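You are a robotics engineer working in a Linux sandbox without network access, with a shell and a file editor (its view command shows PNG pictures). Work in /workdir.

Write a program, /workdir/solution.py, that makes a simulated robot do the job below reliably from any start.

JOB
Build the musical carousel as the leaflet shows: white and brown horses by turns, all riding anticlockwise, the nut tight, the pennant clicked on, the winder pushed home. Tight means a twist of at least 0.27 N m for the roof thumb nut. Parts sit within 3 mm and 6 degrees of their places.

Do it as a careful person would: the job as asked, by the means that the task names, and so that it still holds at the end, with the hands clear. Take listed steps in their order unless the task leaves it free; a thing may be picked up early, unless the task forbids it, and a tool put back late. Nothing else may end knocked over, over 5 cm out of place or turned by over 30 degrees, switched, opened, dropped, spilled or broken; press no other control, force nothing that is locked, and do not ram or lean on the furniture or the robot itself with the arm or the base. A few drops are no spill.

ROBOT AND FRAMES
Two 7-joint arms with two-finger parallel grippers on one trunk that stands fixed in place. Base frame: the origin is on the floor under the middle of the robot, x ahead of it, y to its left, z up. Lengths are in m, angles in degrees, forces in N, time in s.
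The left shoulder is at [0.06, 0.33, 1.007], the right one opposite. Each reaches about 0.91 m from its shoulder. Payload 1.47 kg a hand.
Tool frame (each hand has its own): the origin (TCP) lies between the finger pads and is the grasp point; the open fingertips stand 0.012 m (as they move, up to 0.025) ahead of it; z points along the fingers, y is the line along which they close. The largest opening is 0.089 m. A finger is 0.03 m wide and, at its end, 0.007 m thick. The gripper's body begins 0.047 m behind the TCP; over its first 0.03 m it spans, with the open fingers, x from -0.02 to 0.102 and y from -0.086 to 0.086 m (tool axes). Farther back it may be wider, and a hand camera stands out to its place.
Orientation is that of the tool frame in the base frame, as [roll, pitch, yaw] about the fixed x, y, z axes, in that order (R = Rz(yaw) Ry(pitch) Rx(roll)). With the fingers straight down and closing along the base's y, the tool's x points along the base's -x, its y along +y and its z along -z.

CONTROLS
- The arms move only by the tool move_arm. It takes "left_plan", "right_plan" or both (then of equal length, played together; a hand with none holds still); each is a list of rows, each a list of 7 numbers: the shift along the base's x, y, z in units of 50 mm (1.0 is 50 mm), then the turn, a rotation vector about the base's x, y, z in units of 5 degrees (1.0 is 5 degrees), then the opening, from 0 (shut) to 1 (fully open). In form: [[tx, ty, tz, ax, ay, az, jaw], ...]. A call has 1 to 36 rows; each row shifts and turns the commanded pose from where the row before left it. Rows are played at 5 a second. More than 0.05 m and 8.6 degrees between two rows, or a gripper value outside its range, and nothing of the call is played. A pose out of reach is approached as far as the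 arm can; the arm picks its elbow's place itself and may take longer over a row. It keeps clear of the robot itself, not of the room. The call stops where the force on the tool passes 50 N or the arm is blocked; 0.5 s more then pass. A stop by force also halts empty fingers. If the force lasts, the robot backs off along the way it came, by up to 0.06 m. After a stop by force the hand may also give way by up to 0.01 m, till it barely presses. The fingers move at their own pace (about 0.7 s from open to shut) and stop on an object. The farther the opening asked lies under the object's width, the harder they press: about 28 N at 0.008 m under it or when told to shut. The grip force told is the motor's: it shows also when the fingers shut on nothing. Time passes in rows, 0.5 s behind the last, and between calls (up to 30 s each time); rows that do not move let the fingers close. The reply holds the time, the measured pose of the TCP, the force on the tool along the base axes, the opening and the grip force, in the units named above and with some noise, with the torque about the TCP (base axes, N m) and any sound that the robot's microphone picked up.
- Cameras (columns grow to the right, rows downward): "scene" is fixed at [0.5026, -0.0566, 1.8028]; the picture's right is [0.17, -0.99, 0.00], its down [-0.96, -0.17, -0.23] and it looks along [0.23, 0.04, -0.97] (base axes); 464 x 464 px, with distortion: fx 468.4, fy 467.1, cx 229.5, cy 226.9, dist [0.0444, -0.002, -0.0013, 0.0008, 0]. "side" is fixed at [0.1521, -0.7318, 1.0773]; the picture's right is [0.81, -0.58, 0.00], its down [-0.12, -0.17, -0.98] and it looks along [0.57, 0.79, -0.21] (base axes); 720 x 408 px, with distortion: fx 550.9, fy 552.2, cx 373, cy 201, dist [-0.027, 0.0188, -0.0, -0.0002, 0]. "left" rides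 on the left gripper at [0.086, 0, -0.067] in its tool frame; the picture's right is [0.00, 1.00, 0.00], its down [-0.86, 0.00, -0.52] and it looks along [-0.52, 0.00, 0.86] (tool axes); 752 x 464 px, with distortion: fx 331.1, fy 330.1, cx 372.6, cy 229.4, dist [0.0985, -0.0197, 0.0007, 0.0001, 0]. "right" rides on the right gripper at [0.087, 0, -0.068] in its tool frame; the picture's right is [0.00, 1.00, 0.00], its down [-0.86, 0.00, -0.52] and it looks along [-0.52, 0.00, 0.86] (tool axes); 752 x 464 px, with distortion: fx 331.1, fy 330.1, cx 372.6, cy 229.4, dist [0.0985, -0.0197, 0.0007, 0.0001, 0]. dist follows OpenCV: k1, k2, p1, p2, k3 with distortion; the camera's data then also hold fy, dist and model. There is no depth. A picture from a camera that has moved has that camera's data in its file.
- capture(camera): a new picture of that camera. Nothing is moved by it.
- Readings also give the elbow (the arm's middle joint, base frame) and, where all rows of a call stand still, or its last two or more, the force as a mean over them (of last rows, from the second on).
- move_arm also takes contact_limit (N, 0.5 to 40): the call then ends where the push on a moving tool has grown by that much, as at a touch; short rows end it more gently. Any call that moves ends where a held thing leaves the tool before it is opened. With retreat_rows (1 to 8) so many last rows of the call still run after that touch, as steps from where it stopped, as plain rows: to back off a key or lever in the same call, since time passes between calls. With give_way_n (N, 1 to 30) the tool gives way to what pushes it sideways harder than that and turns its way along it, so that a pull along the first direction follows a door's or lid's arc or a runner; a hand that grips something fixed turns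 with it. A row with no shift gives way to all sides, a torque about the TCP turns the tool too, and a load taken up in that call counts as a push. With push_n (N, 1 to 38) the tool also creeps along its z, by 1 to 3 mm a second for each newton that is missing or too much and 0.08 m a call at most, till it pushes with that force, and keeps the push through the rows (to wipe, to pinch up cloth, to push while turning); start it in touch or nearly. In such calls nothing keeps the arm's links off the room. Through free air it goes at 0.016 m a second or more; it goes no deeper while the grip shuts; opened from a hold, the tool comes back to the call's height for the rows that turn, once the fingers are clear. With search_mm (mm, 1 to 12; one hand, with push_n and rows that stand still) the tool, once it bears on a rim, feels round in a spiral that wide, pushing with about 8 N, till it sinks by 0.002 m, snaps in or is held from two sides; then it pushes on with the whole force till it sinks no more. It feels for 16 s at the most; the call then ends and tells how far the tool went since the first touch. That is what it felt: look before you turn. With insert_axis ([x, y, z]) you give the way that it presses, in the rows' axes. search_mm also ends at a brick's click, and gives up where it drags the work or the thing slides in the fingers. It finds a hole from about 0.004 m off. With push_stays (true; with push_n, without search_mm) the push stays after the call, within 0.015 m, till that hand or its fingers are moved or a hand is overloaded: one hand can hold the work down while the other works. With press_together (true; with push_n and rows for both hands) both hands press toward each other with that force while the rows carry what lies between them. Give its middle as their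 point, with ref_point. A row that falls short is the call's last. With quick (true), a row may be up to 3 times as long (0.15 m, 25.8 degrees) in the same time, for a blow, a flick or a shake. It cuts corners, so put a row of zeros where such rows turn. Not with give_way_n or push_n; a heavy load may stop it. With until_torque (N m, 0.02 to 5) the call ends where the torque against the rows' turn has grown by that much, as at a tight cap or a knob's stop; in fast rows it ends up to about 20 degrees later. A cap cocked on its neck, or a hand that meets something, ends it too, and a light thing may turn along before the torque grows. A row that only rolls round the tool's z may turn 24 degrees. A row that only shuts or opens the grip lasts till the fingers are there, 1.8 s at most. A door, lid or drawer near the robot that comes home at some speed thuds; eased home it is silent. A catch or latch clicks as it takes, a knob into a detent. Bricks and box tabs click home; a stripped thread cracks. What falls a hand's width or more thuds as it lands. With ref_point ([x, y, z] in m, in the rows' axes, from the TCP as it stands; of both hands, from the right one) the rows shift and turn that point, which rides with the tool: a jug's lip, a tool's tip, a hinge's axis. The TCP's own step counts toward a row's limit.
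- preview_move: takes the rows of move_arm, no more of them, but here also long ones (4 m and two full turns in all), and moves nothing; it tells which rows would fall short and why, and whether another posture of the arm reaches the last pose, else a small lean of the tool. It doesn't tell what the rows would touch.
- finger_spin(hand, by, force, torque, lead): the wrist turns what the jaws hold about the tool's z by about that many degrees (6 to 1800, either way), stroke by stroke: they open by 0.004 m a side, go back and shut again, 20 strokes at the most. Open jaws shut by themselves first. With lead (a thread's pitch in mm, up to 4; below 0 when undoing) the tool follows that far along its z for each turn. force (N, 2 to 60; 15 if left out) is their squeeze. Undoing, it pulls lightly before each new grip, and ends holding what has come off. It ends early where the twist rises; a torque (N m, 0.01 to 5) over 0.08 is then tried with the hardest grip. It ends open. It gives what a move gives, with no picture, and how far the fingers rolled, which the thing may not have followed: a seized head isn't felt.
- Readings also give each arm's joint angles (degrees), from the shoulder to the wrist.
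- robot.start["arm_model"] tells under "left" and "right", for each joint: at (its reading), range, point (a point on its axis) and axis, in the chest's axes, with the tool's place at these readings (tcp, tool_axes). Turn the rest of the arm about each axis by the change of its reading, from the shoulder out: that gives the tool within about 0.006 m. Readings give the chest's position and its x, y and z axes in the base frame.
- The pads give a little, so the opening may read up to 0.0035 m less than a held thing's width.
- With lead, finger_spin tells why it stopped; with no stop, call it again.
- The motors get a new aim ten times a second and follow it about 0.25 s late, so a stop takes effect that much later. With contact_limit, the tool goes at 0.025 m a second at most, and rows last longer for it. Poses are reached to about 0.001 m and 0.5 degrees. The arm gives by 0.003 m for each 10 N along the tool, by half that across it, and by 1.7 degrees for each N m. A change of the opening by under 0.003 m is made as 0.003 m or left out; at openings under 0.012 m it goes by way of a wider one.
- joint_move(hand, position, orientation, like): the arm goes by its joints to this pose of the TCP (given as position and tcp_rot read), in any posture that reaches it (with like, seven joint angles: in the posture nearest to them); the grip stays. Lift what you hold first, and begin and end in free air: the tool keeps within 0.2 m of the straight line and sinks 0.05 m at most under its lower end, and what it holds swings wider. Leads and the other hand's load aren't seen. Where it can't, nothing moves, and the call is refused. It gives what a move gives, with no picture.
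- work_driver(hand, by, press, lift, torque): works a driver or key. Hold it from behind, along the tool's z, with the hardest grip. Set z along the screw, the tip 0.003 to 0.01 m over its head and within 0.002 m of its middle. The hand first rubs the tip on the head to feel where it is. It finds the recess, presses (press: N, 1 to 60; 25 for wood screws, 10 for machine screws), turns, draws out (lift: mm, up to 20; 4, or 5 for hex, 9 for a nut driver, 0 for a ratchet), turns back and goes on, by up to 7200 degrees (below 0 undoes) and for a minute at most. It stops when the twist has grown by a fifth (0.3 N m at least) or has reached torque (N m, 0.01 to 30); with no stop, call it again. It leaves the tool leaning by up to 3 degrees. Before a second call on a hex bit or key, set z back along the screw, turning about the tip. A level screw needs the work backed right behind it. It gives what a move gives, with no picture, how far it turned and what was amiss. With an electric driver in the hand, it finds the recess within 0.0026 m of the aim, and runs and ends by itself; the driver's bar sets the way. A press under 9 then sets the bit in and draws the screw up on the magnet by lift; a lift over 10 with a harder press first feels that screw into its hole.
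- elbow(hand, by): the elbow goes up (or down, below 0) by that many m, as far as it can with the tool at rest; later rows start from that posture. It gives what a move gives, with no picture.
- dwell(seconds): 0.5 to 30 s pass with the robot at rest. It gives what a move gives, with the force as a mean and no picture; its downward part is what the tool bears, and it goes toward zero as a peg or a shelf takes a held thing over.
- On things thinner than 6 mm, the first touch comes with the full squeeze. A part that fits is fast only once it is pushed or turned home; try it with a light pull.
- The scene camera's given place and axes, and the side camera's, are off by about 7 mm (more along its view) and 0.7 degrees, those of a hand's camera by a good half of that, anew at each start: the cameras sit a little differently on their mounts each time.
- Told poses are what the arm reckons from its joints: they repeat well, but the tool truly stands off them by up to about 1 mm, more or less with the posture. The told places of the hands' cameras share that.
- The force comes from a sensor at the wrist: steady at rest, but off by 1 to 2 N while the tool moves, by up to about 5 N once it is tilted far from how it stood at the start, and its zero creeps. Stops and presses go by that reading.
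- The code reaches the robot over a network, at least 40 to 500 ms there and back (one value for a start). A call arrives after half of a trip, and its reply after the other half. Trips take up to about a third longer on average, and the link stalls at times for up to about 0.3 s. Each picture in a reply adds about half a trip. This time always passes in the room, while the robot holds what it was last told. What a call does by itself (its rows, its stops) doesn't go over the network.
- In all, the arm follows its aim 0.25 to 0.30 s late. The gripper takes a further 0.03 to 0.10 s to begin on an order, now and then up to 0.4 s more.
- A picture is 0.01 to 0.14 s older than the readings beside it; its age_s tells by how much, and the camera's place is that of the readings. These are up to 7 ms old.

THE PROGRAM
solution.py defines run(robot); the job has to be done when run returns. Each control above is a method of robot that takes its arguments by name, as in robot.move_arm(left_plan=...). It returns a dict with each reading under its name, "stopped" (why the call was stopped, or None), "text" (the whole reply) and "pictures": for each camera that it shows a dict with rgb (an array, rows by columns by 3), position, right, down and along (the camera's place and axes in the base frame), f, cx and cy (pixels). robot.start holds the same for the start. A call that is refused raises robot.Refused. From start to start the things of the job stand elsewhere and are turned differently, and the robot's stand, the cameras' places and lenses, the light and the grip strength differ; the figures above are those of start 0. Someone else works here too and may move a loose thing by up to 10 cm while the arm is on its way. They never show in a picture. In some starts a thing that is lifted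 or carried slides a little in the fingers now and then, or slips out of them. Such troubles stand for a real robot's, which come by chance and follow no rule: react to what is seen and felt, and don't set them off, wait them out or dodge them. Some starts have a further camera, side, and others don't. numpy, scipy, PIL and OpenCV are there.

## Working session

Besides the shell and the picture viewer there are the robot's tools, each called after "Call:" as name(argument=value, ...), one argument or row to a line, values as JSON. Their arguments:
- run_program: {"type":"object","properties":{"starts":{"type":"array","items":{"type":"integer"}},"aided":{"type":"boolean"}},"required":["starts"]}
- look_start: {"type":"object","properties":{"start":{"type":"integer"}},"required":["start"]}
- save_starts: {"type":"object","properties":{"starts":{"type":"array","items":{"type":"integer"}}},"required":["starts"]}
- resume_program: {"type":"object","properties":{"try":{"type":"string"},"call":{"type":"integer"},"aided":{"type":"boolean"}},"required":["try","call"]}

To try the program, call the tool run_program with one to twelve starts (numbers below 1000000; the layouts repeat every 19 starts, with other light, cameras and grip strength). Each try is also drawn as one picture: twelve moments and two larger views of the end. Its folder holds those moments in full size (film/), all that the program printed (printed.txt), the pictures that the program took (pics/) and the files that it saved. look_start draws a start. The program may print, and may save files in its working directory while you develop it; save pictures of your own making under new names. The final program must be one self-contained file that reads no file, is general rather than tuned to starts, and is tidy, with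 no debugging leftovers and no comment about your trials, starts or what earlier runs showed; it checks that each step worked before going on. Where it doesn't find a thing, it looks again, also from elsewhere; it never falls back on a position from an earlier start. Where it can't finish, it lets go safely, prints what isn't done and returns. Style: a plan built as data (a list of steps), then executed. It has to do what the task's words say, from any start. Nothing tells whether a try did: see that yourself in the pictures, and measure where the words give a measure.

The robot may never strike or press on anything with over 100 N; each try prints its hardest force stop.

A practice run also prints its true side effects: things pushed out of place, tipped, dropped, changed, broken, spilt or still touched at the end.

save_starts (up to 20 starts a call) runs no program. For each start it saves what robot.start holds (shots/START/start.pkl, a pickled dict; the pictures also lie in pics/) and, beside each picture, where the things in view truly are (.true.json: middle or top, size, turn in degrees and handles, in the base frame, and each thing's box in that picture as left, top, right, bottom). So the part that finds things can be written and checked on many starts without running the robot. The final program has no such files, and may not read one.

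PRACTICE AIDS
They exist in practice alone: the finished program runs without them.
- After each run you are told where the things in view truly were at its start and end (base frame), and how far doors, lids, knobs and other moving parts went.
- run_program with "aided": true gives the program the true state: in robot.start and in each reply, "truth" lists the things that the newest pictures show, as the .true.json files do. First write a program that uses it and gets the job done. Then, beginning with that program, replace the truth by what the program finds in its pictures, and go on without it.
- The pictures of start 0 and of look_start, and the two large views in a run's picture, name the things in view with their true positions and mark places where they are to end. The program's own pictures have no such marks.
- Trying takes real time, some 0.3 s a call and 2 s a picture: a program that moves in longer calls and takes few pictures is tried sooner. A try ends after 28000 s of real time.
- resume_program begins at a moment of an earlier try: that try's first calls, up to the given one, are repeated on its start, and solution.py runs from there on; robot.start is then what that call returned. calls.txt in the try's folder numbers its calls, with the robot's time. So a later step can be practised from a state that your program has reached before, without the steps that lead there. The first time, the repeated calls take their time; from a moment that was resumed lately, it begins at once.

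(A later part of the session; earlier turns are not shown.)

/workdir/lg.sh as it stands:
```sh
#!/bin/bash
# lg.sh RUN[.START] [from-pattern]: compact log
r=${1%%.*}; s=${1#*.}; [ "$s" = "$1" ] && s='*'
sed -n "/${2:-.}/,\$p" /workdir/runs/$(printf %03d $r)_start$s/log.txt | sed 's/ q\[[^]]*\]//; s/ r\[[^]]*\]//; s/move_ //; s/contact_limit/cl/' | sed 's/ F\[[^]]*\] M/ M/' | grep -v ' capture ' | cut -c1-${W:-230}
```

```bash
cd /workdir; W=170 ./lg.sh 38.68 | head -120
```

```text
 #1 joint l n0 t4 p[499.9 480.4 1029.6] F[-0.2 -0.1 -0.2] T[0. -0.03 0. ] w88.7 g0
 #2 joint r n0 t10 p[499.5 -479.8 1030.1] F[0.1 0.3 0.3] T[-0.05 0.02 0. ] w88.7 g0
LOCATE drum 0.86/0
 #4 l n23 t16 p[682.7 160.5 910.1] M[0.37 -0.11 -0.14] T[0. 0.05 -0.01] w88.7 g0
 #6 l n13 t21 p[633.3 157.2 914.8] M[-0.13 -0.05 -0.03] T[0. 0. 0.] w88.7 g0
 #8 l n35 t30 p[702.6 180.4 937.7] M[-0.01 -0.12 -0.1 ] T[0.01 -0.02 0. ] w88.7 g0
 #10 l n10 t33 p[610.7 149.2 891.1] M[0.17 0.37 -0.16] T[-0.03 0.04 -0.02] w88.7 g0
 #12 l n22 t39 p[666.3 170.1 959.6] M[-0.01 -0.02 -0.15] T[0.01 -0.04 0.01] w88.7 g0
 #14 l n14 t44 p[499.3 480.1 1030.3] M[-0.22 0.19 0.05] T[0.02 -0.03 -0.01] w88.7 g0
 #15 r n23 t50 p[683.1 -198.2 910.3] M[0.01 0.23 -0.13] T[-0.04 -0.02 0. ] w88.7 g0
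 #17 r n13 t54 p[633.1 -192.7 914.6] M[0.31 0.32 0.15] T[-0.04 0.01 0. ] w88.7 g0
 #19 r n35 t63 p[702.1 -215.7 937.4] M[0.17 0.15 0.03] T[-0.03 0.02 0. ] w88.7 g0
 #21 r n10 t67 p[611.2 -185.3 891.1] M[0.32 0.72 0.25] T[-0.11 0.08 0.02] w88.7 g0
 #23 r n22 t73 p[666.9 -207. 959.2] M[0.71 0.54 -0.11] T[-0.07 0.08 -0.04] w88.7 g0
 #25 r n13 t78 p[499.7 -479.9 1030. ] M[0.07 0.03 0.09] T[-0.02 0.03 0. ] w88.7 g0
LOCATE drum
LOCATE drum 0.88/0 0.81/0 0.78/0
LOCATE drum 0.83/0 0.66/0 0.64/0
LOCATE cover 0.83/0
LOCATE platform 0.83/0 0.83/0
LOCATE roof 0.83/0 0.83/0 0.83/0
LOCATE column 0.62/0
LOCATE movement 0.72/0 0.71/0
LOCATE first white horse 0.68/4 0.52/2
LOCATE second white horse 0.52/2
LOCATE first brown horse 0.64/3 0.58/3
LOCATE second brown horse 0.58/3
LOCATE winder 0.57/0
LOCATE nut 0.82/0 0.82/0
LOCATE pennant 0.63/0 0.63/0 0.63/0
CHECKPOINT 25 surveyed cpu 26
STEP set in the movement right heading 180 tilt 25 [-0.48 0.00 39.04 | -0.00 -155.00 yaw 180.00]
 #26 r n24 t105 p[585.2 140.3 842.5] M[0.3 0.75 0.67] T[-0.11 -0.01 0.01] w52.7 g0
TAKE movement [-0.43 0.01 0.01 | 0.00 0.00 yaw 0.32] err [-1.80 -1.73 -0.01 | 0.13 -0.05 yaw -0.15] cov 68/119 pla 75/275 mov 58/235 win 66/84 nut 76/78
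TRUE movement [0.585, 0.165, 0.762] off [-1.29 -1.14 0.49] yaw -90.0 believed -90.0 tilt 0 [0.749, 0.775]
 #28 r n3 t108 p[585.4 150.7 819.4] F[-0.1 0.6 0.6] T[-0.12 -0.01 0.01] w52.7 g0
 #29 r n8 {'cl': 4} t110 p[584.1 165.5 786.4] F[-0.1 1.3 0.6] T[-0.19 0. 0.01] w52.7 g0
 #30 r n2 t112 p[585. 164.2 786.5] F[0.2 0.5 0.4] T[-0.11 0.02 0.02] w52.7 g0
 #31 r n2 t113 p[584.6 165.5 786.5] F[0. 0.3 0.5] T[-0.1 0. 0.01] w52.7 g0
 #32 r n2 t114 p[583.9 164.2 786.3] F[0. 0.4 0.5] T[-0.09 -0.01 0.01] w52.7 g0
 #33 r n2 t116 p[584.8 165.4 787.3] F[0.1 0.6 0.5] T[-0.12 0.01 0.02] w52.7 g0
 #34 r n2 t117 p[584.6 165.3 787.3] M[-0.02 0.6 0.45] T[-0.13 -0.01 0.01] w38.7 g28
 #35 r n4 t119 p[584.2 165.1 812.1] F[-0.3 0.6 -0.2] T[-0.11 -0.05 -0.01] w38.7 g28
 #36 r n16 t124 p[709.3 -29.8 813.2] M[0.22 0.69 -0.13] T[-0.14 0.01 0.01] w38.7 g28
 #37 l n18 t129 p[661. 59.6 874.8] M[0.69 -0.06 -0.14] T[-0.08 0.05 -0.05] w88.7 g0
CHECKPOINT 37 lined movement cpu 28
REFIT [0.64 0.64 0.64 0.43 0.3 0.64 0.42 0.34 0.62 0.29 0.41 0.33 0.35 0.41 0.21 0.64 0.17 0.18 0.27 0.65 0.65 0.36 0.27 0.23]
SIGHT [1.30 -0.12 1.05 | -0.41 -3.53 yaw 0.01] base [-0.17 0.26 -0.02 | 0.00 0.00 yaw -0.04] [0.71, 0.58, 0.77, 0.89]
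TRUE movement [0.71, -0.031, 0.788] off [-0.52 -0.95 0.43] yaw -91.0 believed -90.4 tilt 5 [0.773, 0.802]
 #40 r n2 t134 p[709.2 -31.1 809.1] F[0. 0.5 0.3] T[-0.14 -0.01 0.02] w38.7 g28
 #41 r n2 t136 p[709. -29.9 809. ] F[0.1 0.6 0.1] T[-0.14 0.02 0.02] w38.7 g28
 #42 r n6 {'cl': 1.5} t137 p[709.5 -30. 806.5] F[0.3 0.4 0.8] T[-0.07 -0.01 0.02] w38.7 g28 STOP stopped in row 4 (right hand): touch
PECK [-0.37 0.36 6.93 | 0.10 -0.22 yaw 0.04]
 #43 r n2 t139 p[709.6 -30. 806.5] F[-0.6 0. 2.5] T[-0.04 -0.05 0.01] w38.7 g28
COAX [-0.44 0.52 6.93 | 0.19 -0.12 yaw 0.09] [-0.6 0. 2.5]
 #44 r n2 t140 p[709.6 -30. 806.5] F[-1.2 0. 4.4] T[-0.04 -0.04 0.03] w38.7 g28
COAX [-0.51 0.58 6.93 | 0.27 -0.02 yaw 0.04] [-1.2 0. 4.4]
 #45 r n2 t142 p[709.7 -30. 806.5] F[-2.3 -0.5 5.8] T[-0.05 -0.04 0.03] w38.7 g28
COAX [-0.51 0.68 6.93 | 0.27 -0.02 yaw 0.04] [-2.3 -0.5 5.8]
 #46 r n2 t143 p[709.7 -30. 806.5] F[-1.5 -0.1 4.4] T[-0.03 -0.06 0.02] w38.7 g28
 #47 r n2 {'cl': 4} t144 p[708.8 -30.5 810.7] F[0.1 0.8 0.1] T[-0.16 0.01 0.02] w38.7 g28
REFIT [0.63 0.6 0.5 0.45 0.39 0.59 0.45 0.52 0.47 0.27 0.59 0.42 0.28 0.6 0.3 0.6 0.18 0.22 0.53 0.59 0.59 0.28 0.23 0.19]
SIGHT [-0.24 -0.02 -0.05 | -0.13 0.03 yaw 0.11] base [-0.06 0.17 -0.02 | 0.00 0.00 yaw -0.08] [0.65, 0.53, 0.74, 0.86]
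TRUE movement [0.71, -0.029, 0.786] off [-0.72 -0.32 0.47] yaw -91.0 believed -90.2 tilt 1 [0.772, 0.799]
 #50 r n2 t150 p[709.2 -30.1 808.5] F[0. 0.5 0.3] T[-0.14 -0.01 0.02] w38.7 g28
 #51 r n2 t151 p[709.4 -31.3 808.5] F[-0.1 0.3 0.2] T[-0.1 -0.02 0.01] w38.7 g28
 #52 r n2 t153 p[708.4 -31. 808.7] F[0. 0.4 0. ] T[-0.11 -0.01 0.01] w38.7 g28
 #53 r n6 {'cl': 1.5} t154 p[708.7 -31.2 806.1] F[-0.1 0.6 1.1] T[-0.13 -0.02 0.01] w38.7 g28 STOP stopped in row 4 (right hand): touch
PECK [0.28 -0.13 7.05 | 0.02 -0.18 yaw 0.21]
 #54 r n2 t156 p[708.9 -31.1 806. ] F[-0.3 0.5 2.6] T[-0.16 -0.03 0.01] w38.7 g28
COAX [0.18 0.13 6.95 | 0.10 -0.18 yaw 0.16] [-0.3 0.5 2.6]
 #55 r n2 t157 p[708.9 -31.1 806. ] F[-1. 0.5 4.3] T[-0.2 -0.03 0. ] w38.7 g27
COAX [0.25 0.19 6.95 | 0.19 -0.28 yaw 0.21] [-1. 0.5 4.3]
 #56 r n2 t158 p[709.1 -31. 806. ] F[-1.9 0.3 5.7] T[-0.24 -0.06 -0.03] w38.7 g28
COAX [0.15 0.39 6.95 | 0.19 -0.28 yaw 0.21] [-1.9 0.3 5.7]
 #57 r n2 t160 p[708.7 -31.3 806. ] F[0.7 1. 3. ] T[-0.14 -0.11 0.03] w38.7 g28
 #58 r n2 {'cl': 4} t161 p[708.6 -31.6 810.1] F[0. 0.8 0.1] T[-0.16 0. 0.02] w38.7 g28
REFIT [0.65 0.62 0.56 0.47 0.39 0.62 0.47 0.46 0.54 0.22 0.63 0.49 0.34 0.61 0.29 0.63 0.19 0.2 0.56 0.62 0.62 0.45 0.22 0.16]
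SIGHT [0.29 -0.01 0.01 | -0.17 -0.28 yaw -0.13] base [0.20 -0.17 -0.02 | 0.00 0.00 yaw 0.03] [0.71, 0.53, 0.74, 0.87]
TRUE movement [0.71, -0.031, 0.785] off [-0.71 -0.77 0.09] yaw -91.0 believed -90.2 tilt 1 [0.772, 0.799]
 #61 r n2 t167 p[708.9 -30.2 809.1] F[-0.1 0.6 0.1] T[-0.13 -0.02 0.01] w38.7 g28
 #62 r n2 t168 p[708.9 -30.2 808.9] F[0. 0.4 0.1] T[-0.1 0. 0.02] w38.7 g28
 #63 r n2 t170 p[708.8 -30.2 808.7] F[0. 0.6 0.1] T[-0.14 -0.01 0.02] w38.7 g28
 #64 r n6 {'cl': 1.5} t171 p[708.9 -30.3 806.3] F[0.2 0.5 0.9] T[-0.11 0.01 0.02] w38.7 g28 STOP stopped in row 3 (right hand): touch
PECK [-0.30 0.42 7.24 | -0.11 -0.46 yaw 0.05]
 #65 r n2 t172 p[708.4 -30.5 806.2] F[0. 0.4 2.4] T[-0.09 0.03 0.02] w38.7 g28
COAX [-0.17 -0.08 7.14 | -0.11 -0.36 yaw 0.05] [0. 0.4 2.4]
 #66 r n2 t174 p[708.4 -30.5 806.1] F[-0.8 0.1 4.3] T[-0.05 0.07 0.03] w38.7 g28
COAX [-0.23 -0.08 7.04 | -0.11 -0.26 yaw 0.05] [-0.8 0.1 4.3]
 #67 r n2 t175 p[708.5 -30.5 806.2] F[-1.6 -0.2 5.7] T[-0.05 0.08 0.04] w38.7 g28
COAX [-0.23 0.02 7.14 | -0.11 -0.26 yaw 0.05] [-1.6 -0.2 5.7]
 #68 r n2 t177 p[708.6 -30.4 806.2] F[-1.2 -0.1 4.5] T[-0.03 0.01 0.02] w38.7 g28
 #69 r n2 {'cl': 4} t178 p[707.8 -30.9 809.9] F[0. 0.3 -0.2] T[-0.09 0.01 0.03] w38.7 g28
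REFIT [0.67 0.63 0.41 0.49 0.39 0.63 0.49 0.6 0.54 0.18 0.43 0.48 0.28 0.63 0.3 0.63 0.19 0.2 0.57 0.63 0.63 0.31 0.26 0.19]
SIGHT [-0.04 -0.04 0.00 | -0.13 -0.29 yaw -0.08] base [0.05 -0.03 -0.02 | 0.00 0.00 yaw -0.05] [0.68, 0.57, 0.76, 0.89]
TRUE movement [0.709, -0.03, 0.785] off [-0.85 -0.96 0.07] yaw -91.0 believed -90.4 tilt 1 [0.772, 0.799]
 #72 r n2 t184 p[709.5 -31.1 809.2] F[-0.1 0.5 0.1] T[-0.13 -0.01 0.01] w38.7 g27
 #73 r n2 t185 p[708. -31.6 807.7] F[0.1 0.3 0.4] T[-0.12 0.01 0.03] w38.7 g28
 #74 r n2 t186 p[708.1 -31.5 808.8] F[0. 0.2 0. ] T[-0.07 0. 0.01] w38.7 g28
 #75 r n7 {'cl': 1.5} t188 p[708.1 -31.6 806. ] F[0.2 0.9 -0.4] T[-0.14 -0.02 0.01] w38.7 g28 STOP stopped in row 4 (right hand): touch
PECK [0.13 -0.20 7.19 | 0.02 -0.20 yaw -0.01]
 #76 r n2 t189 p[708.1 -31.5 804.3] F[0.2 0.4 0.3] T[-0.12 0.01 0.03] w38.7 g28
COAX [-0.04 -0.19 5.49 | 0.01 -0.10 yaw -0.01] [0.2 0.4 0.3]
 #77 r n2 t191 p[708.1 -31.4 803.4] F[0.2 0.7 0.3] T[-0.15 0. 0.03] w38.7 g28
COAX [-0.15 -0.19 4.59 | 0.01 -0.10 yaw -0.01] [0.2 0.7 0.3]
 #78 r n2 t192 p[708. -31.3 801.9] F[0.2 0.5 0.1] T[-0.13 0.01 0.02] w38.7 g29
COAX [-0.25 -0.28 3.09 | 0.01 -0.10 yaw -0.01] [0.2 0.5 0.1]
 #79 r n2 {'push_n': 2, 'search_mm': 3, 'insert_axis': [-0.0, -0.0, -1.0]} t210 p[702. -34.7 801.5] M[-0.14 0.37 1.8 ] T[-0.14 0.01 0. ] w38.7 g28
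  | the right tool went since the first touch: [-0.0065, -0.0029, 0.0023]
SEARCH [3.06 -6.31 2.66 | -0.07 0.10 yaw -0.36]
 #80 r n2 t212 p[702.2 -34.4 803.7] F[0.2 0.2 0.2] T[-0.12 0.02 0.03] w38.7 g28
 #81 r n2 {'cl': 4} t213 p[702.5 -35. 812. ] F[0. 0.7 0.1] T[-0.15 0. 0.01] w38.7 g27
REFIT [0.66 0.62 0.52 0.38 0.33 0.62 0.48 0.42 0.47 0.13 0.62 0.41 0.23 0.21 0.14 0.62 0.21 0.26 0.54 0.56 0.46 0.39 0.31 0.22]
SIGHT [0.02 -0.10 0.11 | -0.06 -0.81 yaw 0.17] base [0.49 -0.35 -0.00 | 0.00 0.00 yaw -0.18] [0.69, 0.53, 0.12, 0.25]
TRUE movement [0.703, -0.034, 0.787] off [-1.05 -0.72 0.47] yaw -92.0 believed -91.1 tilt 0 [0.774, 0.8]
 #84 r n2 t218 p[707.5 -31.8 808.4] F[0. 0.7 0.1] T[-0.15 0. 0.02] w38.7 g28
 #85 r n2 t220 p[708.5 -31.4 808.8] F[0.1 0.8 0. ] T[-0.15 0.01 0.02] w38.7 g28
 #86 r n6 {'cl': 1.5} t221 p[708.9 -31.3 806.1] F[0. 0.6 1. ] T[-0.15 -0.02 0.02] w38.7 g28 STOP stopped in row 4 (right hand): touch
PECK [-0.54 0.42 6.83 | 0.06 -0.12 yaw 0.20]
 #87 r n2 t223 p[709. -31.3 806.1] F[-0.6 0.6 2.7] T[-0.17 -0.04 0. ] w38.7 g28
```

```bash
cd /workdir; W=150 ./lg.sh 38.68 "CHECKPOINT.*trouble" | head -50
```

```text
CHECKPOINT 171 trouble cpu 65
 #172 r n2 t382 p[707.8 -31. 812.9] F[-0.4 0.9 0.3] T[-0.19 -0.05 -0.02] w38.7 g28
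 #173 r n3 {'cl': 4} t383 p[708.2 -32. 823.5] F[-0.4 0.6 0.1] T[-0.14 -0.05 -0.01] w38.7 g28
PRINT Once more, since the movement doesn't find its way in.
 #174 l n2 t391 p[661. 59.7 874.8] M[0.32 -0.1 -0.52] T[-0.03 0.06 -0.04] w88.7 g0
 #175 r n2 t392 p[708.1 -31.9 823.1] M[-0.41 0.6 0.49] T[-0.14 -0.03 0. ] w46.8 g0
 #176 r n13 {'cl': 8} t396 p[706.8 -61.6 875.3] F[-0.2 0.6 0.9] T[-0.16 -0.03 -0.01] w46.8 g0
 #177 l n18 t401 p[500.5 478.9 1030.2] M[-0.12 0.1 -0.08] T[0.03 -0.05 0. ] w88.7 g0
 #178 r n19 t406 p[497.3 -481.3 1028. ] M[-0.33 0.04 0.68] T[-0.04 -0.02 0. ] w46.8 g0
 #179 l n36 t414 p[645.9 -51.1 850.6] F[-0.5 0.1 0. ] T[-0.02 -0.08 -0.02] w88.7 g0
 #180 l n2 t416 p[645.6 -50.7 850.2] M[-0.27 -0.27 -0.4 ] T[0.03 -0.05 0.01] w88.7 g0
REFIT [0.41 0.85]
REFIT [0.3 0.27 0.27 0.26 0.26 0.27 0.27 0.27 0.26 0.24 0.26 0.26 0.26 0.27 0.26 0.27 0.25 0.26 0.27 0.27 0.26 0.23 0.23 0.25]
LEFT movement [-1.08 3.66 1.17 | -0.63 -1.11 yaw -2.30] dru 85/618 cov 79/101 roo 81/227 col 78/117 mov 39/140 fwhor 80/115 swhor 56/109 fbhor 83/86 s
TRUE movement [0.707, -0.034, 0.781] off [-0.72 -2.36 6.21] yaw -89.0 believed -93.7 tilt 18 [0.761, 0.801]
TRUE drum [0.704, -0.005, 0.854] off [-0.55 0.08 -0.22] yaw -91.0 believed -91.4 tilt 0 [0.749, 0.96]
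 #183 l n2 t422 p[645.6 -50.7 850.2] M[-0.25 -0.26 -0.38] T[0.03 -0.04 0.02] w88.7 g0
 #184 r n2 t424 p[497.5 -481.1 1027.9] M[-0.13 0.23 0.46] T[-0.02 -0.03 0. ] w54.9 g0
 #185 l n36 t432 p[501.7 479. 1030.2] F[0.1 -0.3 0. ] T[0.04 0. -0.01] w88.7 g0
 #186 l n2 t434 p[501.3 478.8 1030. ] M[0.05 -0.39 -0.01] T[0.04 -0.02 0. ] w88.7 g0
 #187 l n23 t440 p[671.4 177.7 909.5] M[0.22 -0.51 -0.06] T[0.02 0.02 -0.01] w88.7 g0
 #189 l n13 t444 p[623.3 176.3 916.4] M[-0.06 -0.26 -0.06] T[0.02 0. 0. ] w88.7 g0
 #191 l n35 t453 p[692.3 199.2 939.2] M[-0.04 -0.36 0.06] T[0.04 0.01 -0.01] w88.7 g0
 #193 l n10 t457 p[599.1 166.3 890.7] M[0.1 -0.08 -0.4 ] T[0.03 0.02 -0.01] w88.7 g0
 #195 l n22 t464 p[657.4 188.2 961.1] M[-0.18 -0.34 -0.1 ] T[0.04 -0.05 0. ] w88.7 g0
 #197 l n14 t469 p[499. 479.6 1030.5] M[-0.21 0.05 -0.1 ] T[0.06 -0.03 0. ] w88.7 g0
 #198 r n23 t475 p[671.8 -181. 908.3] M[-0.09 0.43 0.6 ] T[-0.06 -0.04 0. ] w88.7 g0
 #200 r n13 t480 p[621.3 -175.6 915.3] M[0.14 0.24 0.14] T[-0.02 0.01 -0.01] w88.7 g0
 #202 r n35 t489 p[690.9 -198.9 938.4] M[-0.18 0.23 0.28] T[-0.03 -0.05 0. ] w88.7 g0
 #204 r n10 t493 p[600. -166. 890.2] M[-0.17 0.83 0.36] T[-0.15 0.02 -0.01] w88.7 g0
 #206 r n22 t500 p[653.3 -189.8 959.8] M[0.33 0.35 0.28] T[-0.06 0.08 -0.03] w88.7 g0
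 #208 r n14 t504 p[499.5 -480.5 1030.8] M[-0.21 -0.06 0.37] T[-0.03 0. 0. ] w88.7 g0
REFIT [0.84 0.8 ]
REFIT [0.97 0.92]
REFIT [0.9 0.86]
REFIT [0.97 0.93]
REFIT [0.67 0.65 0.66 0.64 0.24 0.65 0.66 0.66 0.66 0.65 0.23 0.65 0.66 0.25 0.66 0.18 0.66 0.66 0.66 0.66 0.66 0.66 0.66 0.66]
REFIT [0.14 0.23 0.24 0.25 0.18 0.1 0.26 0.19 0.23 0.25 0.18 0.14 0.23 0.18 0.23 0.09 0.2 0.15 0.18 0.18 0.24 0.11 0.12 0.19]
REFIT [0.87 0.83]
REFIT [0.81 0.77]
REFIT [0.81 0.77]
REFIT [0.81 0.77]
REFIT [0.7 0.67]
REFIT [0.91 0.87]
REFIT [0.87 0.84]
LOCATE movement
 #209 l n18 t539 p[683. 183.5 910.6] M[0.13 -0.5 -0.44] T[0.02 -0.01 0. ] w88.7 g0
 #211 l n13 t544 p[649.8 141.4 915.2] M[-0.26 -0.32 -0.13] T[0.03 -0.07 0. ] w88.7 g0
 #213 l n36 t553 p[653.5 187.2 938.6] F[-0.5 -0.2 -0.3] T[0.03 -0.07 0. ] w88.7 g0
 #214 l n2 t554 p[653.5 187.1 938.7] M[-0.21 -0.3 -0.11] T[0.06 -0.04 0. ] w88.7 g0
```

```bash
cd /workdir; for s in 38.66 38.67 38.74 37.63 37.61 36.42; do echo "=== $s"; W=170 ./lg.sh $s | grep -B22 -m1 "horse slipped" | grep -E "STEP|#|PRINT" | awk 'NR==1 || /STEP/ {print; next} {a[++n]=$0} END{for(i=n-4;i<=n;i++) print a[i]}'; done
```

```text
=== 38.66
 #267 r n2 t535 p[693.8 48.2 906.9] F[0.3 -0.1 -0.1] T[0.03 0. 0.03] w11.8 g28
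STEP mount the second white horse right heading -150 tilt 20 [-2.10 -1.21 101.54 | -80.00 138.56 yaw -150.00]
 #278 r n7 {'cl': 4} t557 p[576.2 -143.3 852.1] F[0.3 -0.5 0.5] T[0.08 0.04 0. ] w27.7 g0
 #279 r n2 t558 p[576.2 -143.2 852.2] M[0.2 -0.54 0.56] T[0.1 0.01 0. ] w12.2 g28
 #280 r n4 t560 p[575.6 -143. 877.4] F[0.2 -0.9 0.1] T[0.11 0.03 0. ] w12.2 g28
 #281 r n15 t562 p[630.8 -100.7 900. ] F[0.1 -0.4 0.4] T[0.06 0.03 0.02] w0.0 g22 STOP stopped in row 6 (right hand): the held thing left the tool; the commanded pose is 
PRINT Once more, since the second white horse slipped out of the fingers.
=== 38.67
 #260 r n2 t598 p[696.5 70.5 909.1] F[0.1 0. -0.3] T[0. -0.01 0.01] w11.5 g28
STEP mount the second white horse right heading -150 tilt 20 [-2.10 -1.21 101.54 | -80.00 138.56 yaw -150.00]
 #269 r n8 {'cl': 4} t620 p[585.3 -303.4 848.3] F[0.3 -0.2 -0.2] T[0. 0.03 0.01] w27.6 g0
 #270 r n2 t621 p[585.3 -303.3 848.6] F[0.2 -0.1 -0.2] T[0. 0.03 0.01] w27.6 g0
 #271 r n2 t623 p[585.3 -303.3 848.5] M[0.11 0.05 -0.18] T[-0.03 0.05 0. ] w11.5 g28
 #272 r n4 t624 p[585.5 -302.9 873.7] F[0.2 0.1 -0.6] T[-0.04 0.02 -0.01] w0.0 g23 STOP stopped in row 4 (right hand): the held thing left the tool; the commanded pose is
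PRINT Once more, since the second white horse slipped out of the fingers.
=== 38.74
 #341 r n2 t838 p[693.6 53.8 907.8] F[-0.2 0.1 -0.9] T[0.02 -0.15 0.05] w11.5 g28
STEP mount the second white horse right heading -150 tilt 20 [-2.10 -1.21 101.54 | -80.00 138.56 yaw -150.00]
 #351 r n2 t860 p[570.9 -132.8 851.6] F[-0.4 -0.2 -0.5] T[0.02 -0.06 0.02] w27.6 g0
 #352 r n2 t862 p[570.7 -133. 850.8] M[-0.43 -0.21 -0.53] T[-0.05 -0.04 0.02] w12.0 g28
 #353 r n4 t863 p[570.2 -132.6 876.1] F[-0.6 -0.2 -1. ] T[-0.01 -0.1 0.02] w12.0 g27
 #354 r n15 t865 p[608. -105.8 891.7] F[-0.1 0.2 -0.8] T[-0.05 -0.07 0. ] w0.0 g20 STOP stopped in row 4 (right hand): the held thing left the tool; the commanded pose is
PRINT Once more, since the second white horse slipped out of the fingers.
=== 37.63
 #247 r n2 t540 p[664.7 -7. 909.2] F[-0.9 -0.1 0.7] T[0.01 0.24 0.02] w11.6 g28
STEP mount the first white horse right heading -30 tilt 40 [3.92 -2.26 98.73 | -70.00 -121.24 yaw -30.00]
 #259 r n8 {'cl': 4} t561 p[583.3 -327.4 847.7] F[0.5 -0.1 0.8] T[-0.06 0.12 0. ] w27.5 g0
 #260 r n2 t562 p[583.3 -327.5 847. ] M[0.43 -0.18 0.66] T[-0.04 0.06 0. ] w11.6 g28
 #261 r n4 t564 p[582.8 -327.4 872.8] F[0.2 0. 0.6] T[-0.06 0.07 -0.04] w11.6 g28
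 #262 r n29 t567 p[590.5 -269.3 899.7] F[0.2 0.2 0.4] T[-0.03 0.05 -0.04] w0.0 g23 STOP stopped in row 4 (right hand): the held thing left the tool; the commanded pose is
PRINT Once more, since the first white horse slipped out of the fingers.
=== 37.61
 #161 r n6 t368 p[693.3 -72.3 967.5] M[0.22 0.25 -0.08] T[-0.08 0.05 0.01] w19.7 g0
STEP mount the second brown horse right heading -30 tilt 20 [2.10 -1.21 101.54 | -80.00 -138.56 yaw -30.00]
 #172 r n2 t388 p[573.5 -247.9 850.9] F[0.3 0.4 -0.2] T[-0.06 0.02 0.02] w27.6 g0
 #173 r n2 t390 p[573.5 -248.1 851. ] M[-0.11 1.13 -0.08] T[0.01 0.05 0.02] w12.0 g28
 #174 r n4 t391 p[573.9 -249.1 876.8] F[0.2 0.5 -0.5] T[-0.08 0.01 0.01] w12.0 g28
 #175 r n26 t395 p[565.8 -205.5 921.3] F[0.2 0.4 -0.4] T[-0.07 0.02 0.02] w0.0 g23 STOP stopped in row 4 (right hand): the held thing left the tool; the commanded pose is
PRINT Once more, since the second brown horse slipped out of the fingers.
=== 36.42
 #234 r n2 t498 p[698.4 29.6 906. ] M[0.32 0.93 0.12] T[-0.07 0.02 0. ] w20.5 g0
STEP mount the second white horse right heading -150 tilt 20 [-2.10 -1.21 101.54 | -80.00 138.56 yaw -150.00]
 #246 r n2 t522 p[572.6 -333.7 849.9] F[0. 0.5 0. ] T[-0.07 -0.01 0.01] w27.2 g0
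 #247 r n2 t523 p[572.6 -333.7 849.9] M[-0.01 0.46 0.09] T[-0.05 0.03 0.01] w11.5 g28
 #248 r n4 t525 p[572.8 -333.9 875.8] F[0.3 0.4 -0.1] T[-0.06 0.03 -0.01] w11.5 g28
 #249 r n18 t529 p[685.5 -95.2 925.9] F[0.5 -0.1 -0.2] T[0.02 0.07 0.04] w0.0 g20 STOP stopped in row 15 (right hand): the held thing left the tool; the commanded pose is
PRINT Once more, since the second white horse slipped out of the fingers.
```

```bash
cd /workdir; W=190 ./lg.sh 38.66 "horse slipped" | grep -vE "^ #|REFIT" | head -70; ls runs/038_start66 | head -20; ls runs/038_start66/film
```

```text
PRINT Once more, since the second white horse slipped out of the fingers.
LEFT second white horse [-0.03 0.28 0.53 | -0.70 1.62 yaw 3.59] dru 84/442 cov 96/50 pla 84/417 roo 80/157 fwhor 80/209 swhor 17/438 fbhor 86/312 sbhor 83/324 win 74/79 nut 87/96 pen 90/66
TRUE second white horse [0.75, -0.003, 0.856] off [45.36 43.71 -0.98] yaw 87.0 believed 0.9 tilt 3 [0.807, 0.905]
TRUE platform [0.706, -0.002, 0.813] off [0.16 0.55 -0.76] yaw -93.0 believed -92.7 tilt 0 [0.804, 0.822]
LOCATE second white horse 0.62/90 0.62/90 0.62/90 0.38/99
FOUND second white horse [625.51 -118.59 756.17 | -23.18 87.54 yaw -76.26]
TRUE second white horse [0.672, -0.107, 0.755] off [0.48 -1.01 -0.7 ] yaw -75.0 believed -76.3 tilt 90 [0.749, 0.762]
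STEP set down the second white horse left heading -90 tilt 100 [-0.00 -20.79 4.33 | -80.00 0.00 yaw -90.00]
TAKE second white horse [0.25 0.16 -0.14 | 0.20 -0.27 yaw 0.03] err [0.62 -1.18 0.63 | 0.02 -0.02 yaw -0.01] dru 60/73 cov 87/23 pla 80/87 roo 74/74 col 59/80 swhor 57/436 win 60/78 pen 55/1
TRUE second white horse [0.672, -0.107, 0.755] off [0.61 -0.95 -0.71] yaw -75.0 believed -76.0 tilt 90 [0.749, 0.762]
CHECKPOINT 326 lined second white horse cpu 195
SIGHT [0.29 0.99 -0.30 | -3.06 0.03 yaw -1.73] base [-0.00 0.00 0.00 | 0.00 0.00 yaw -0.00] [0.61, 0.0, 0.86, 0.74]
TRUE second white horse [0.837, 0.311, 0.758] off [0.2 -0.38 -1.14] yaw -61.0 believed -63.8 tilt 94 [0.746, 0.771]
AT [0.73 1.46 0.51 | -0.08 -0.09 yaw 0.07]
DOWN second white horse [796.28 287.10 752.90 | -43.49 76.38 yaw -59.75] dru 86/85 pla 86/115 roo 87/227 col 81/121 swhor 66/459 win 81/17
TRUE second white horse [0.838, 0.311, 0.755] off [0.5 -0.03 0.35] yaw -61.0 believed -59.7 tilt 90 [0.749, 0.762]
STEP set down the second white horse left heading -90 tilt 120 [-0.00 -23.04 82.09 | -60.00 0.00 yaw -90.00]
TAKE second white horse [0.22 -0.14 0.07 | -0.15 -0.18 yaw -0.02] err [0.72 -0.51 0.79 | 0.03 0.03 yaw -0.01] swhor 66/374
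TRUE second white horse [0.838, 0.311, 0.755] off [0.4 -0. 0.33] yaw -61.0 believed -59.6 tilt 90 [0.749, 0.762]
CHECKPOINT 345 lined second white horse cpu 203
SIGHT [0.33 -1.69 -1.15 | -1.04 -0.10 yaw -0.74] base [-0.00 0.00 0.00 | 0.00 0.00 yaw -0.00] [0.52, 0.0, 0.95, 0.74]
TRUE second white horse [0.834, 0.251, 0.762] off [-0.41 -0.19 -0.77] yaw -62.0 believed -62.7 tilt 92 [0.754, 0.77]
AT [-0.16 -0.63 -0.14 | -0.06 0.22 yaw 0.05]
DOWN second white horse [792.13 228.86 755.93 | -41.84 79.46 yaw -61.69] dru 89/85 pla 87/113 roo 88/227 col 78/121 swhor 58/271 win 72/17
TRUE second white horse [0.834, 0.251, 0.755] off [-0.15 -0.43 -1.1 ] yaw -63.0 believed -61.7 tilt 90 [0.749, 0.762]
STEP set down the second white horse left heading -90 tilt 120 [-0.00 -23.04 82.09 | -60.00 0.00 yaw -90.00]
TAKE second white horse [-0.11 0.08 -0.11 | 0.12 0.05 yaw -0.01] err [0.96 -0.40 0.63 | 0.02 0.03 yaw -0.00] swhor 61/377
TRUE second white horse [0.834, 0.251, 0.755] off [-0.02 -0.45 -1.12] yaw -63.0 believed -61.7 tilt 90 [0.749, 0.762]
CHECKPOINT 364 lined second white horse cpu 212
SIGHT [-0.01 -0.89 -1.44 | -0.87 0.08 yaw -0.50] base [-0.00 0.00 0.00 | 0.00 0.00 yaw -0.00] [0.5, 0.0, 0.84, 0.77]
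TRUE second white horse [0.835, 0.311, 0.76] off [-0.51 0.1 -0.77] yaw -63.0 believed -62.6 tilt 90 [0.754, 0.767]
AT [-0.30 -0.61 0.13 | -0.46 0.01 yaw -0.27]
DOWN second white horse [794.62 289.06 755.98 | -42.29 79.81 yaw -61.93] dru 86/85 pla 86/115 roo 87/227 col 80/121 swhor 61/267 win 76/17
TRUE second white horse [0.836, 0.312, 0.755] off [-0.58 0.25 -0.72] yaw -62.0 believed -61.9 tilt 90 [0.749, 0.762]
STEP set down the second white horse left heading -90 tilt 120 [-0.00 -23.04 82.09 | -60.00 0.00 yaw -90.00]
TAKE second white horse [-0.28 0.03 -0.02 | 0.04 0.17 yaw -0.03] err [0.72 -0.46 0.70 | 0.02 0.03 yaw 0.00] swhor 67/379
TRUE second white horse [0.836, 0.312, 0.755] off [-0.5 0.14 -0.73] yaw -62.0 believed -62.1 tilt 90 [0.749, 0.762]
CHECKPOINT 380 lined second white horse cpu 221
SIGHT [-0.38 -0.10 -0.06 | -0.06 0.17 yaw 0.21] base [-0.00 0.00 0.00 | 0.00 0.00 yaw -0.00] [0.27, 0.0, 0.96, 0.77]
TRUE second white horse [0.833, 0.252, 0.761] off [-1.8 -0.07 -0.89] yaw -64.0 believed -62.1 tilt 90 [0.754, 0.768]
AT [-0.49 -0.12 -0.35 | 0.17 0.20 yaw 0.17]
DOWN second white horse [790.52 228.95 754.23 | -40.11 78.39 yaw -60.33] dru 86/85 pla 86/114 roo 87/227 col 79/121 swhor 57/265 win 80/17
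TRUE second white horse [0.832, 0.251, 0.755] off [-0.78 -0.02 -0.87] yaw -63.0 believed -60.3 tilt 90 [0.749, 0.762]
CHECKPOINT 390 trouble cpu 224
PRINT Once more, since no hand can take the second white horse as it lies.
LEFT second white horse [0.39 -0.25 0.95 | -1.03 -1.06 yaw -0.17] dru 81/463 cov 93/49 pla 84/449 roo 72/78 fwhor 70/204 swhor 18/517 fbhor 77/322 sbhor 78/397 win 63/81 nut 88/95 pen 87/59
TRUE second white horse [0.661, 0.0, 0.856] off [-41.86 46.58 -1.64] yaw -93.0 believed -2.8 tilt 0 [0.808, 0.904]
TRUE platform [0.706, -0.002, 0.813] off [0.26 0.57 -0.72] yaw -93.0 believed -92.7 tilt 0 [0.804, 0.822]
STEP set down the second white horse left heading -90 tilt 120 [-0.00 -23.04 82.09 | -60.00 0.00 yaw -90.00]
TAKE second white horse [0.21 0.08 0.04 | 0.10 -0.20 yaw -0.12] err [0.94 -0.58 0.45 | 0.03 0.03 yaw -0.00] swhor 62/376
TRUE second white horse [0.832, 0.251, 0.755] off [-0.45 0.32 -0.72] yaw -63.0 believed -62.2 tilt 90 [0.749, 0.762]
CHECKPOINT 431 lined second white horse cpu 243
SIGHT [-0.37 -1.01 -2.05 | -0.80 0.17 yaw 0.37] base [-0.00 0.00 0.00 | 0.00 0.00 yaw -0.00] [0.51, 0.0, 0.87, 0.78]
TRUE second white horse [0.834, 0.31, 0.762] off [-0.68 0.1 0.1 ] yaw -64.0 believed -62.0 tilt 90 [0.755, 0.768]
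AT [0.24 -0.10 0.24 | -0.29 -0.08 yaw -0.12]
DOWN second white horse [794.51 289.48 755.51 | -41.11 80.21 yaw -62.12] dru 82/103 cov 70/14 pla 85/116 roo 86/229 col 80/120 swhor 60/262 win 80/15
TRUE second white horse [0.837, 0.312, 0.755] off [0.22 0.41 -0.4 ] yaw -63.0 believed -62.1 tilt 90 [0.749, 0.762]
STEP set down the second white horse left heading -90 tilt 120 [-0.00 -23.04 82.09 | -60.00 0.00 yaw -90.00]
TAKE second white horse [-0.22 0.02 0.04 | 0.03 0.10 yaw -0.04] err [0.97 -0.56 0.77 | 0.03 0.04 yaw -0.00] swhor 69/378
TRUE second white horse [0.837, 0.312, 0.755] off [0.25 0.26 -0.41] yaw -63.0 believed -62.3 tilt 90 [0.749, 0.762]
CHECKPOINT 447 lined second white horse cpu 254
SIGHT [-0.06 -0.62 -1.91 | -0.62 0.11 yaw -0.47] base [-0.00 0.00 0.00 | 0.00 0.00 yaw -0.00] [0.49, 0.0, 0.96, 0.78]
TRUE second white horse [0.833, 0.25, 0.762] off [0.2 -0.27 0.16] yaw -63.0 believed -62.2 tilt 90 [0.755, 0.768]
AT [0.16 0.28 0.36 | 0.07 -0.02 yaw -0.25]
DOWN second white horse [792.96 229.03 755.01 | -41.56 79.43 yaw -61.95] dru 83/102 cov 63/16 pla 85/116 roo 86/229 col 80/120 swhor 59/271 win 81/15
TRUE second white horse [0.835, 0.251, 0.755] off [-0.04 -0.5 -0.31] yaw -63.0 believed -62.0 tilt 90 [0.749, 0.762]
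STEP set down the second white horse left heading -90 tilt 120 [-0.00 -23.04 82.09 | -60.00 0.00 yaw -90.00]
TAKE second white horse [0.04 0.12 0.01 | 0.16 -0.01 yaw -0.01] err [1.10 -0.53 0.65 | 0.03 0.04 yaw -0.01] swhor 63/382
TRUE second white horse [0.835, 0.251, 0.755] off [-0.07 -0.47 -0.31] yaw -63.0 believed -62.0 tilt 90 [0.749, 0.762]
CHECKPOINT 466 lined second white horse cpu 265
calls.txt
film
film.png
log.txt
pics
printed.txt
solution.py
state0025.pkl
state0033.pkl
state0082.pkl
state0092.pkl
state0117.pkl
state0128.pkl
state0144.pkl
state0154.pkl
state0174.pkl
state0186.pkl
state0204.pkl
state0214.pkl
state0244.pkl
00_0s.png
01_44s.png
02_131s.png
03_186s.png
04_272s.png
05_386s.png
06_610s.png
07_875s.png
08_1082s.png
09_1266s.png
10_1566s.png
11_1827s.png
```

```bash
cd /workdir; W=190 ./lg.sh 38.74 "horse slipped" | grep -vE "^ #|REFIT" | head -30;  W=190 ./lg.sh 37.63 "horse slipped" | grep -vE "^ #|REFIT" | head -12; cat devtail.py | head -120
```

```text
PRINT Once more, since the second white horse slipped out of the fingers.
  | heard: thud
LEFT second white horse [-0.33 0.04 1.34 | 0.22 3.24 yaw 0.86] dru 61/451 cov 82/52 pla 69/459 roo 73/75 fwhor 75/240 swhor 18/486 fbhor 79/335 sbhor 71/396 win 57/90 nut 79/98 pen 71/58
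TRUE second white horse [0.746, 0.004, 0.856] off [44.05 43.27 -1.65] yaw 88.0 believed -1.3 tilt 0 [0.808, 0.904]
TRUE platform [0.701, 0.006, 0.813] off [-0.59 0.2 -0.54] yaw -92.0 believed -92.1 tilt 0 [0.804, 0.822]
LOCATE second white horse
LOCATE second white horse
LOCATE second white horse
PRINT Once more, since the second white horse is not to be found.
LEFT second white horse [-0.04 -0.05 0.59 | 0.23 2.36 yaw 1.73] dru 55/475 cov 69/76 pla 70/453 roo 75/73 fwhor 74/241 swhor 16/489 fbhor 73/338 sbhor 69/408 win 56/84 nut 77/99 pen 63/59
TRUE second white horse [0.746, 0.004, 0.856] off [44.69 43.4 -1.04] yaw 88.0 believed -0.3 tilt 0 [0.808, 0.904]
TRUE platform [0.701, 0.006, 0.813] off [-0.44 0.4 -0.48] yaw -92.0 believed -92.0 tilt 0 [0.804, 0.822]
LOCATE second white horse
LOCATE second white horse
LOCATE second white horse
PRINT Once more, since the second white horse is not to be found.
LEFT second white horse [-0.15 -0.06 0.66 | -0.14 3.97 yaw 0.57] dru 56/496 cov 65/90 pla 71/450 roo 72/75 fwhor 79/243 swhor 18/488 fbhor 76/336 sbhor 74/405 win 59/85 nut 78/100 pen 71/58
TRUE second white horse [0.746, 0.004, 0.856] off [43.28 43.41 -0.98] yaw 88.0 believed -1.5 tilt 0 [0.808, 0.904]
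TRUE platform [0.701, 0.006, 0.813] off [-0.49 0.58 -0.51] yaw -92.0 believed -92.0 tilt 0 [0.804, 0.822]
LOCATE second white horse
LOCATE second white horse
LOCATE second white horse
PRINT Once more, since the second white horse is not to be found.
LEFT second white horse [0.27 0.41 1.10 | -0.15 3.99 yaw 0.68] dru 53/505 cov 61/101 pla 71/448 roo 73/75 fwhor 72/232 swhor 18/486 fbhor 74/340 sbhor 73/400 win 55/86 nut 79/98 pen 65/59
TRUE second white horse [0.746, 0.004, 0.856] off [42.84 42.75 -1.4 ] yaw 88.0 believed -1.5 tilt 0 [0.808, 0.904]
TRUE platform [0.701, 0.006, 0.813] off [-0.5 0.35 -0.53] yaw -92.0 believed -92.1 tilt 0 [0.804, 0.822]
LOCATE second white horse
LOCATE second white horse
LOCATE second white horse
PRINT Once more, since the second white horse is not to be found.
PRINT Once more, since the first white horse slipped out of the fingers.
  | heard: thud, thud
LEFT first white horse [0.41 -0.12 0.21 | 0.43 0.51 yaw -0.09] dru 86/384 cov 86/77 pla 86/541 roo 90/140 col 79/65 fwhor 7/489 swhor 82/90 fbhor 81/416 sbhor 81/407 nut 85/113 pen 79/63
TRUE first white horse [0.753, 0.001, 0.856] off [42.98 -46.13 0.5 ] yaw 90.0 believed 179.6 tilt 3 [0.808, 0.904]
TRUE platform [0.71, 0.001, 0.813] off [-0.22 -0.33 0.07] yaw -90.0 believed -90.3 tilt 0 [0.804, 0.822]
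LOCATE first white horse
LOCATE first white horse
LOCATE first white horse
PRINT Once more, since the first white horse is not to be found.
LEFT first white horse [0.11 0.08 0.41 | 0.08 -0.54 yaw -0.23] dru 87/383 cov 85/83 pla 86/535 roo 89/139 col 77/49 fwhor 8/483 swhor 85/90 fbhor 83/415 sbhor 80/411 nut 85/114 pen 77/65
TRUE first white horse [0.753, 0.001, 0.856] off [41.77 -45.54 0.11] yaw 90.0 believed 179.5 tilt 3 [0.808, 0.904]
TRUE platform [0.71, 0.001, 0.813] off [-0.25 -0.37 0.02] yaw -90.0 believed -90.3 tilt 0 [0.804, 0.822]

# ======================================================================= DEV ONLY
import pickle, sys, time, base64, zlib, traceback
np.set_printoptions(precision=2, suppress=True, linewidth=200)
def fmt(T): return '[%.2f %.2f %.2f | %.2f %.2f yaw %.2f]' % (*(T[:3, 3] * 1000), *rotvec(T @ turn(z=-yaw_of(T)))[:2], yaw_of(T))
class Spy:
    def __init__(s, robot, calls=0):
        s.robot, s.start, s.Refused, s.calls, s.truth = robot, dict(robot.start), robot.Refused, calls, {}; s.last = s.start
    def __getattr__(s, name):
        if name.startswith('__'): raise AttributeError(name)
        def call(**k):
            try: r = getattr(s.robot, name)(**k)
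            except s.Refused as e:
                log('   REFUSED', name, e); raise
            s.calls += 1
            if name == 'capture':
                log('  #%d capture %s' % (s.calls, k['camera']))
                if 'truth' in r: s.truth = r['truth']
                return r
            if name == 'preview_move':
                log('  #%d preview %s' % (s.calls, r['text'])); return r
            s.last = r
            hs = [h for h in ('left', 'right') if h + '_plan' in k or k.get('hand') == h] or ['left', 'right']
            opt = {a: (np.round(b, 3).tolist() if not isinstance(b, (str, bool)) else b) for a, b in k.items() if not a.endswith('_plan') and a not in ('like', 'position', 'orientation', 'hand')}
            for h in hs:
                log('  #%d %s %s n%d %s t%.0f p%s r%s F%s%s T%s w%.1f g%.0f q%s%s' % (s.calls, name[:5], h[0], len(k.get(h + '_plan', [])), opt or '', r['time'], np.array(r[h + '_position']) * 1000, np.array(r[h + '_tcp_rot']), np.array(r[h + '_force']),
                    ' M%s' % np.array(r[h + '_mean force']) if h + '_mean force' in r else '', np.array(r[h + '_ft_torque']), r[h + '_width'] * 1000, r[h + '_grip_force'], np.array(r[h + '_joint angles']).round().astype(int), ' STOP ' + str(r['stopped']).split('; the commanded pose now lies')[0].replace('the force on the tool changed by as much as was asked', 'touch') if r['stopped'] else ''))
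            for l in r['text'].split('\n'):
                if not l.startswith(('time', 'left_', 'right_', 'chest', 'truth')) and 'joints allow' not in l and 'stops so far' not in l and l.strip() and l.strip() not in str(r['stopped']): log('       |', l)
            return r
        return call
_LOG = None
def log(*a):
    global _LOG
    if _LOG is None: _LOG = open('log.txt', 'w')
    _LOG.write(' '.join(' '.join(str(x).split()) if isinstance(x, np.ndarray) else str(x) for x in a).replace('[ ', '[').replace('  ', ' ').replace('  ', ' ') + '\n'); _LOG.flush()
_print = print
def print(*a): log('PRINT', *a); _print(*a)
DEV = {}
_view_init = View.__init__
def _vi(self, picture, camera, fingers=(), told=None):
    _view_init(self, picture, camera, fingers, told)
    b = DEV.get('bench'); self.number = DEV['spy'].calls
    if b is None: return
    side = next((h.side for h in b.hands if h.camera is camera), 'scene')
    pic = {k: v for k, v in picture.items() if k != 'rgb'}
    pickle.dump(dict(pic=pic, png=cv2.imencode('.png', np.asarray(picture['rgb'], np.uint8))[1], side=side, state=state_of(b), truth=DEV['spy'].truth), open('view%04d.pkl' % self.number, 'wb'))
View.__init__ = _vi
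_bench_init = Bench.__init__
def _bi(self, robot):
    _bench_init(self, robot); DEV['bench'] = self
    if RESUME: restore(self, RESUME)
Bench.__init__ = _bi
def plain(o): return {k: v for k, v in vars(o).items() if isinstance(v, (np.ndarray, float, int, bool, str, type(None), np.floating, np.bool_)) and k not in ('surface', 'stand', 'period', 'rest', 'held')}
def state_of(b):
    return dict(calls=DEV['spy'].calls, model={k: DEV['spy'].start[k] for k in ('arm_model', 'chest position', 'chest axes')},
                readings={k: v for k, v in DEV['spy'].last.items() if k not in ('pictures', 'truth', 'arm_model')},
                board=b.board.pose, overhead=vars(b.overhead).copy(), parts={n: dict(plain(p), parent=p.parent and getattr(p.parent, 'name', None) or p.parent and p.parent.side) for n, p in b.parts.items()},
                stands=[(s.name, s.solids is HOLDER, s.pose) for s in b.stands], bench=plain(b),
                hands=[dict(camera=vars(h.camera).copy(), plain=plain(h), held=h.held and h.held.name) for h in b.hands])
def restore(b, st):
    b.board.pose = b.leaflet.pose = st['board']; vars(b.overhead).update(st['overhead']); vars(b).update(st['bench'])
    for n, p in st['parts'].items():
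        p = dict(p)
        if 'pose' in p: p['local'] = p.pop('pose')
        vars(b.parts[n]).update(p); b.parts[n].parent = {**b.parts, 'left': b.hands[0], 'right': b.hands[1], None: None}[p.get('parent')]
    b.stands = [Body(n, HOLDER if k else REST, p) for n, k, p in st['stands']]
    for h, d in zip(b.hands, st['hands']):
        vars(h.camera).update(d['camera']); vars(h).update(d['plain']); h.held = d['held'] and b.parts[d['held']]
def checkpoint(tag):
    st = state_of(DEV['bench']); st['tag'] = tag
    pickle.dump(st, open('state%04d.pkl' % st['calls'], 'wb')); log('CHECKPOINT', st['calls'], tag, 'cpu %.0f' % time.process_time())
def begin(robot):
    spy = DEV['spy'] = Spy(robot, RESUME['calls'] if RESUME else 0)
    if RESUME: spy.start = {**RESUME['readings'], **{k: v for k, v in spy.start.items() if v is not None}, **RESUME['model']}; spy.last = spy.start
    return spy
def truth(*words):
    T = DEV['spy'].truth; T = T if isinstance(T, list) else T.get('things', [])
    log('TRUTH', *['%s %s yaw %s tilt %s z%s;' % (x['name'], x['centre'], x['yaw'], x['tilt'], x['foot_top_z']) for x in T if any(w in x['name'] for w in words)])
def guarded(f):
    def run(robot):
        try: f(robot)
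        except Exception: log(traceback.format_exc()[-700:]); _print('EXCEPTION')
    return run
def near(*parts):
    T = DEV['spy'].truth
    for p in parts:
        c = apply(p.pose, (p.surface.min(0) + p.surface.max(0)) / 2); key = p.name.split()[-1]
        xs = [x for x in T if x['name'].endswith(key)]
        if xs:
            x = min(xs, key=lambda x: norm(c - x['centre']))
            log('TRUE', p.name, x['centre'], 'off', (np.array(x['centre']) - c) * 1000, 'yaw', x['yaw'], 'believed %.1f' % yaw_of(p.pose), 'tilt', x['tilt'], x['foot_top_z'])
def scores(b, views):
    out = []
    for p in b.parts.values():
        m = edge_marks(views, p, b.things) if p.pose is not None else []
        if len(m) > 5: out.append('%s %d/%d' % (''.join(w[0] for w in p.name.split()[:-1]) + p.name.split()[-1][:3], 100 * m.mean(), len(m)))
    return ' '.join(out)
```

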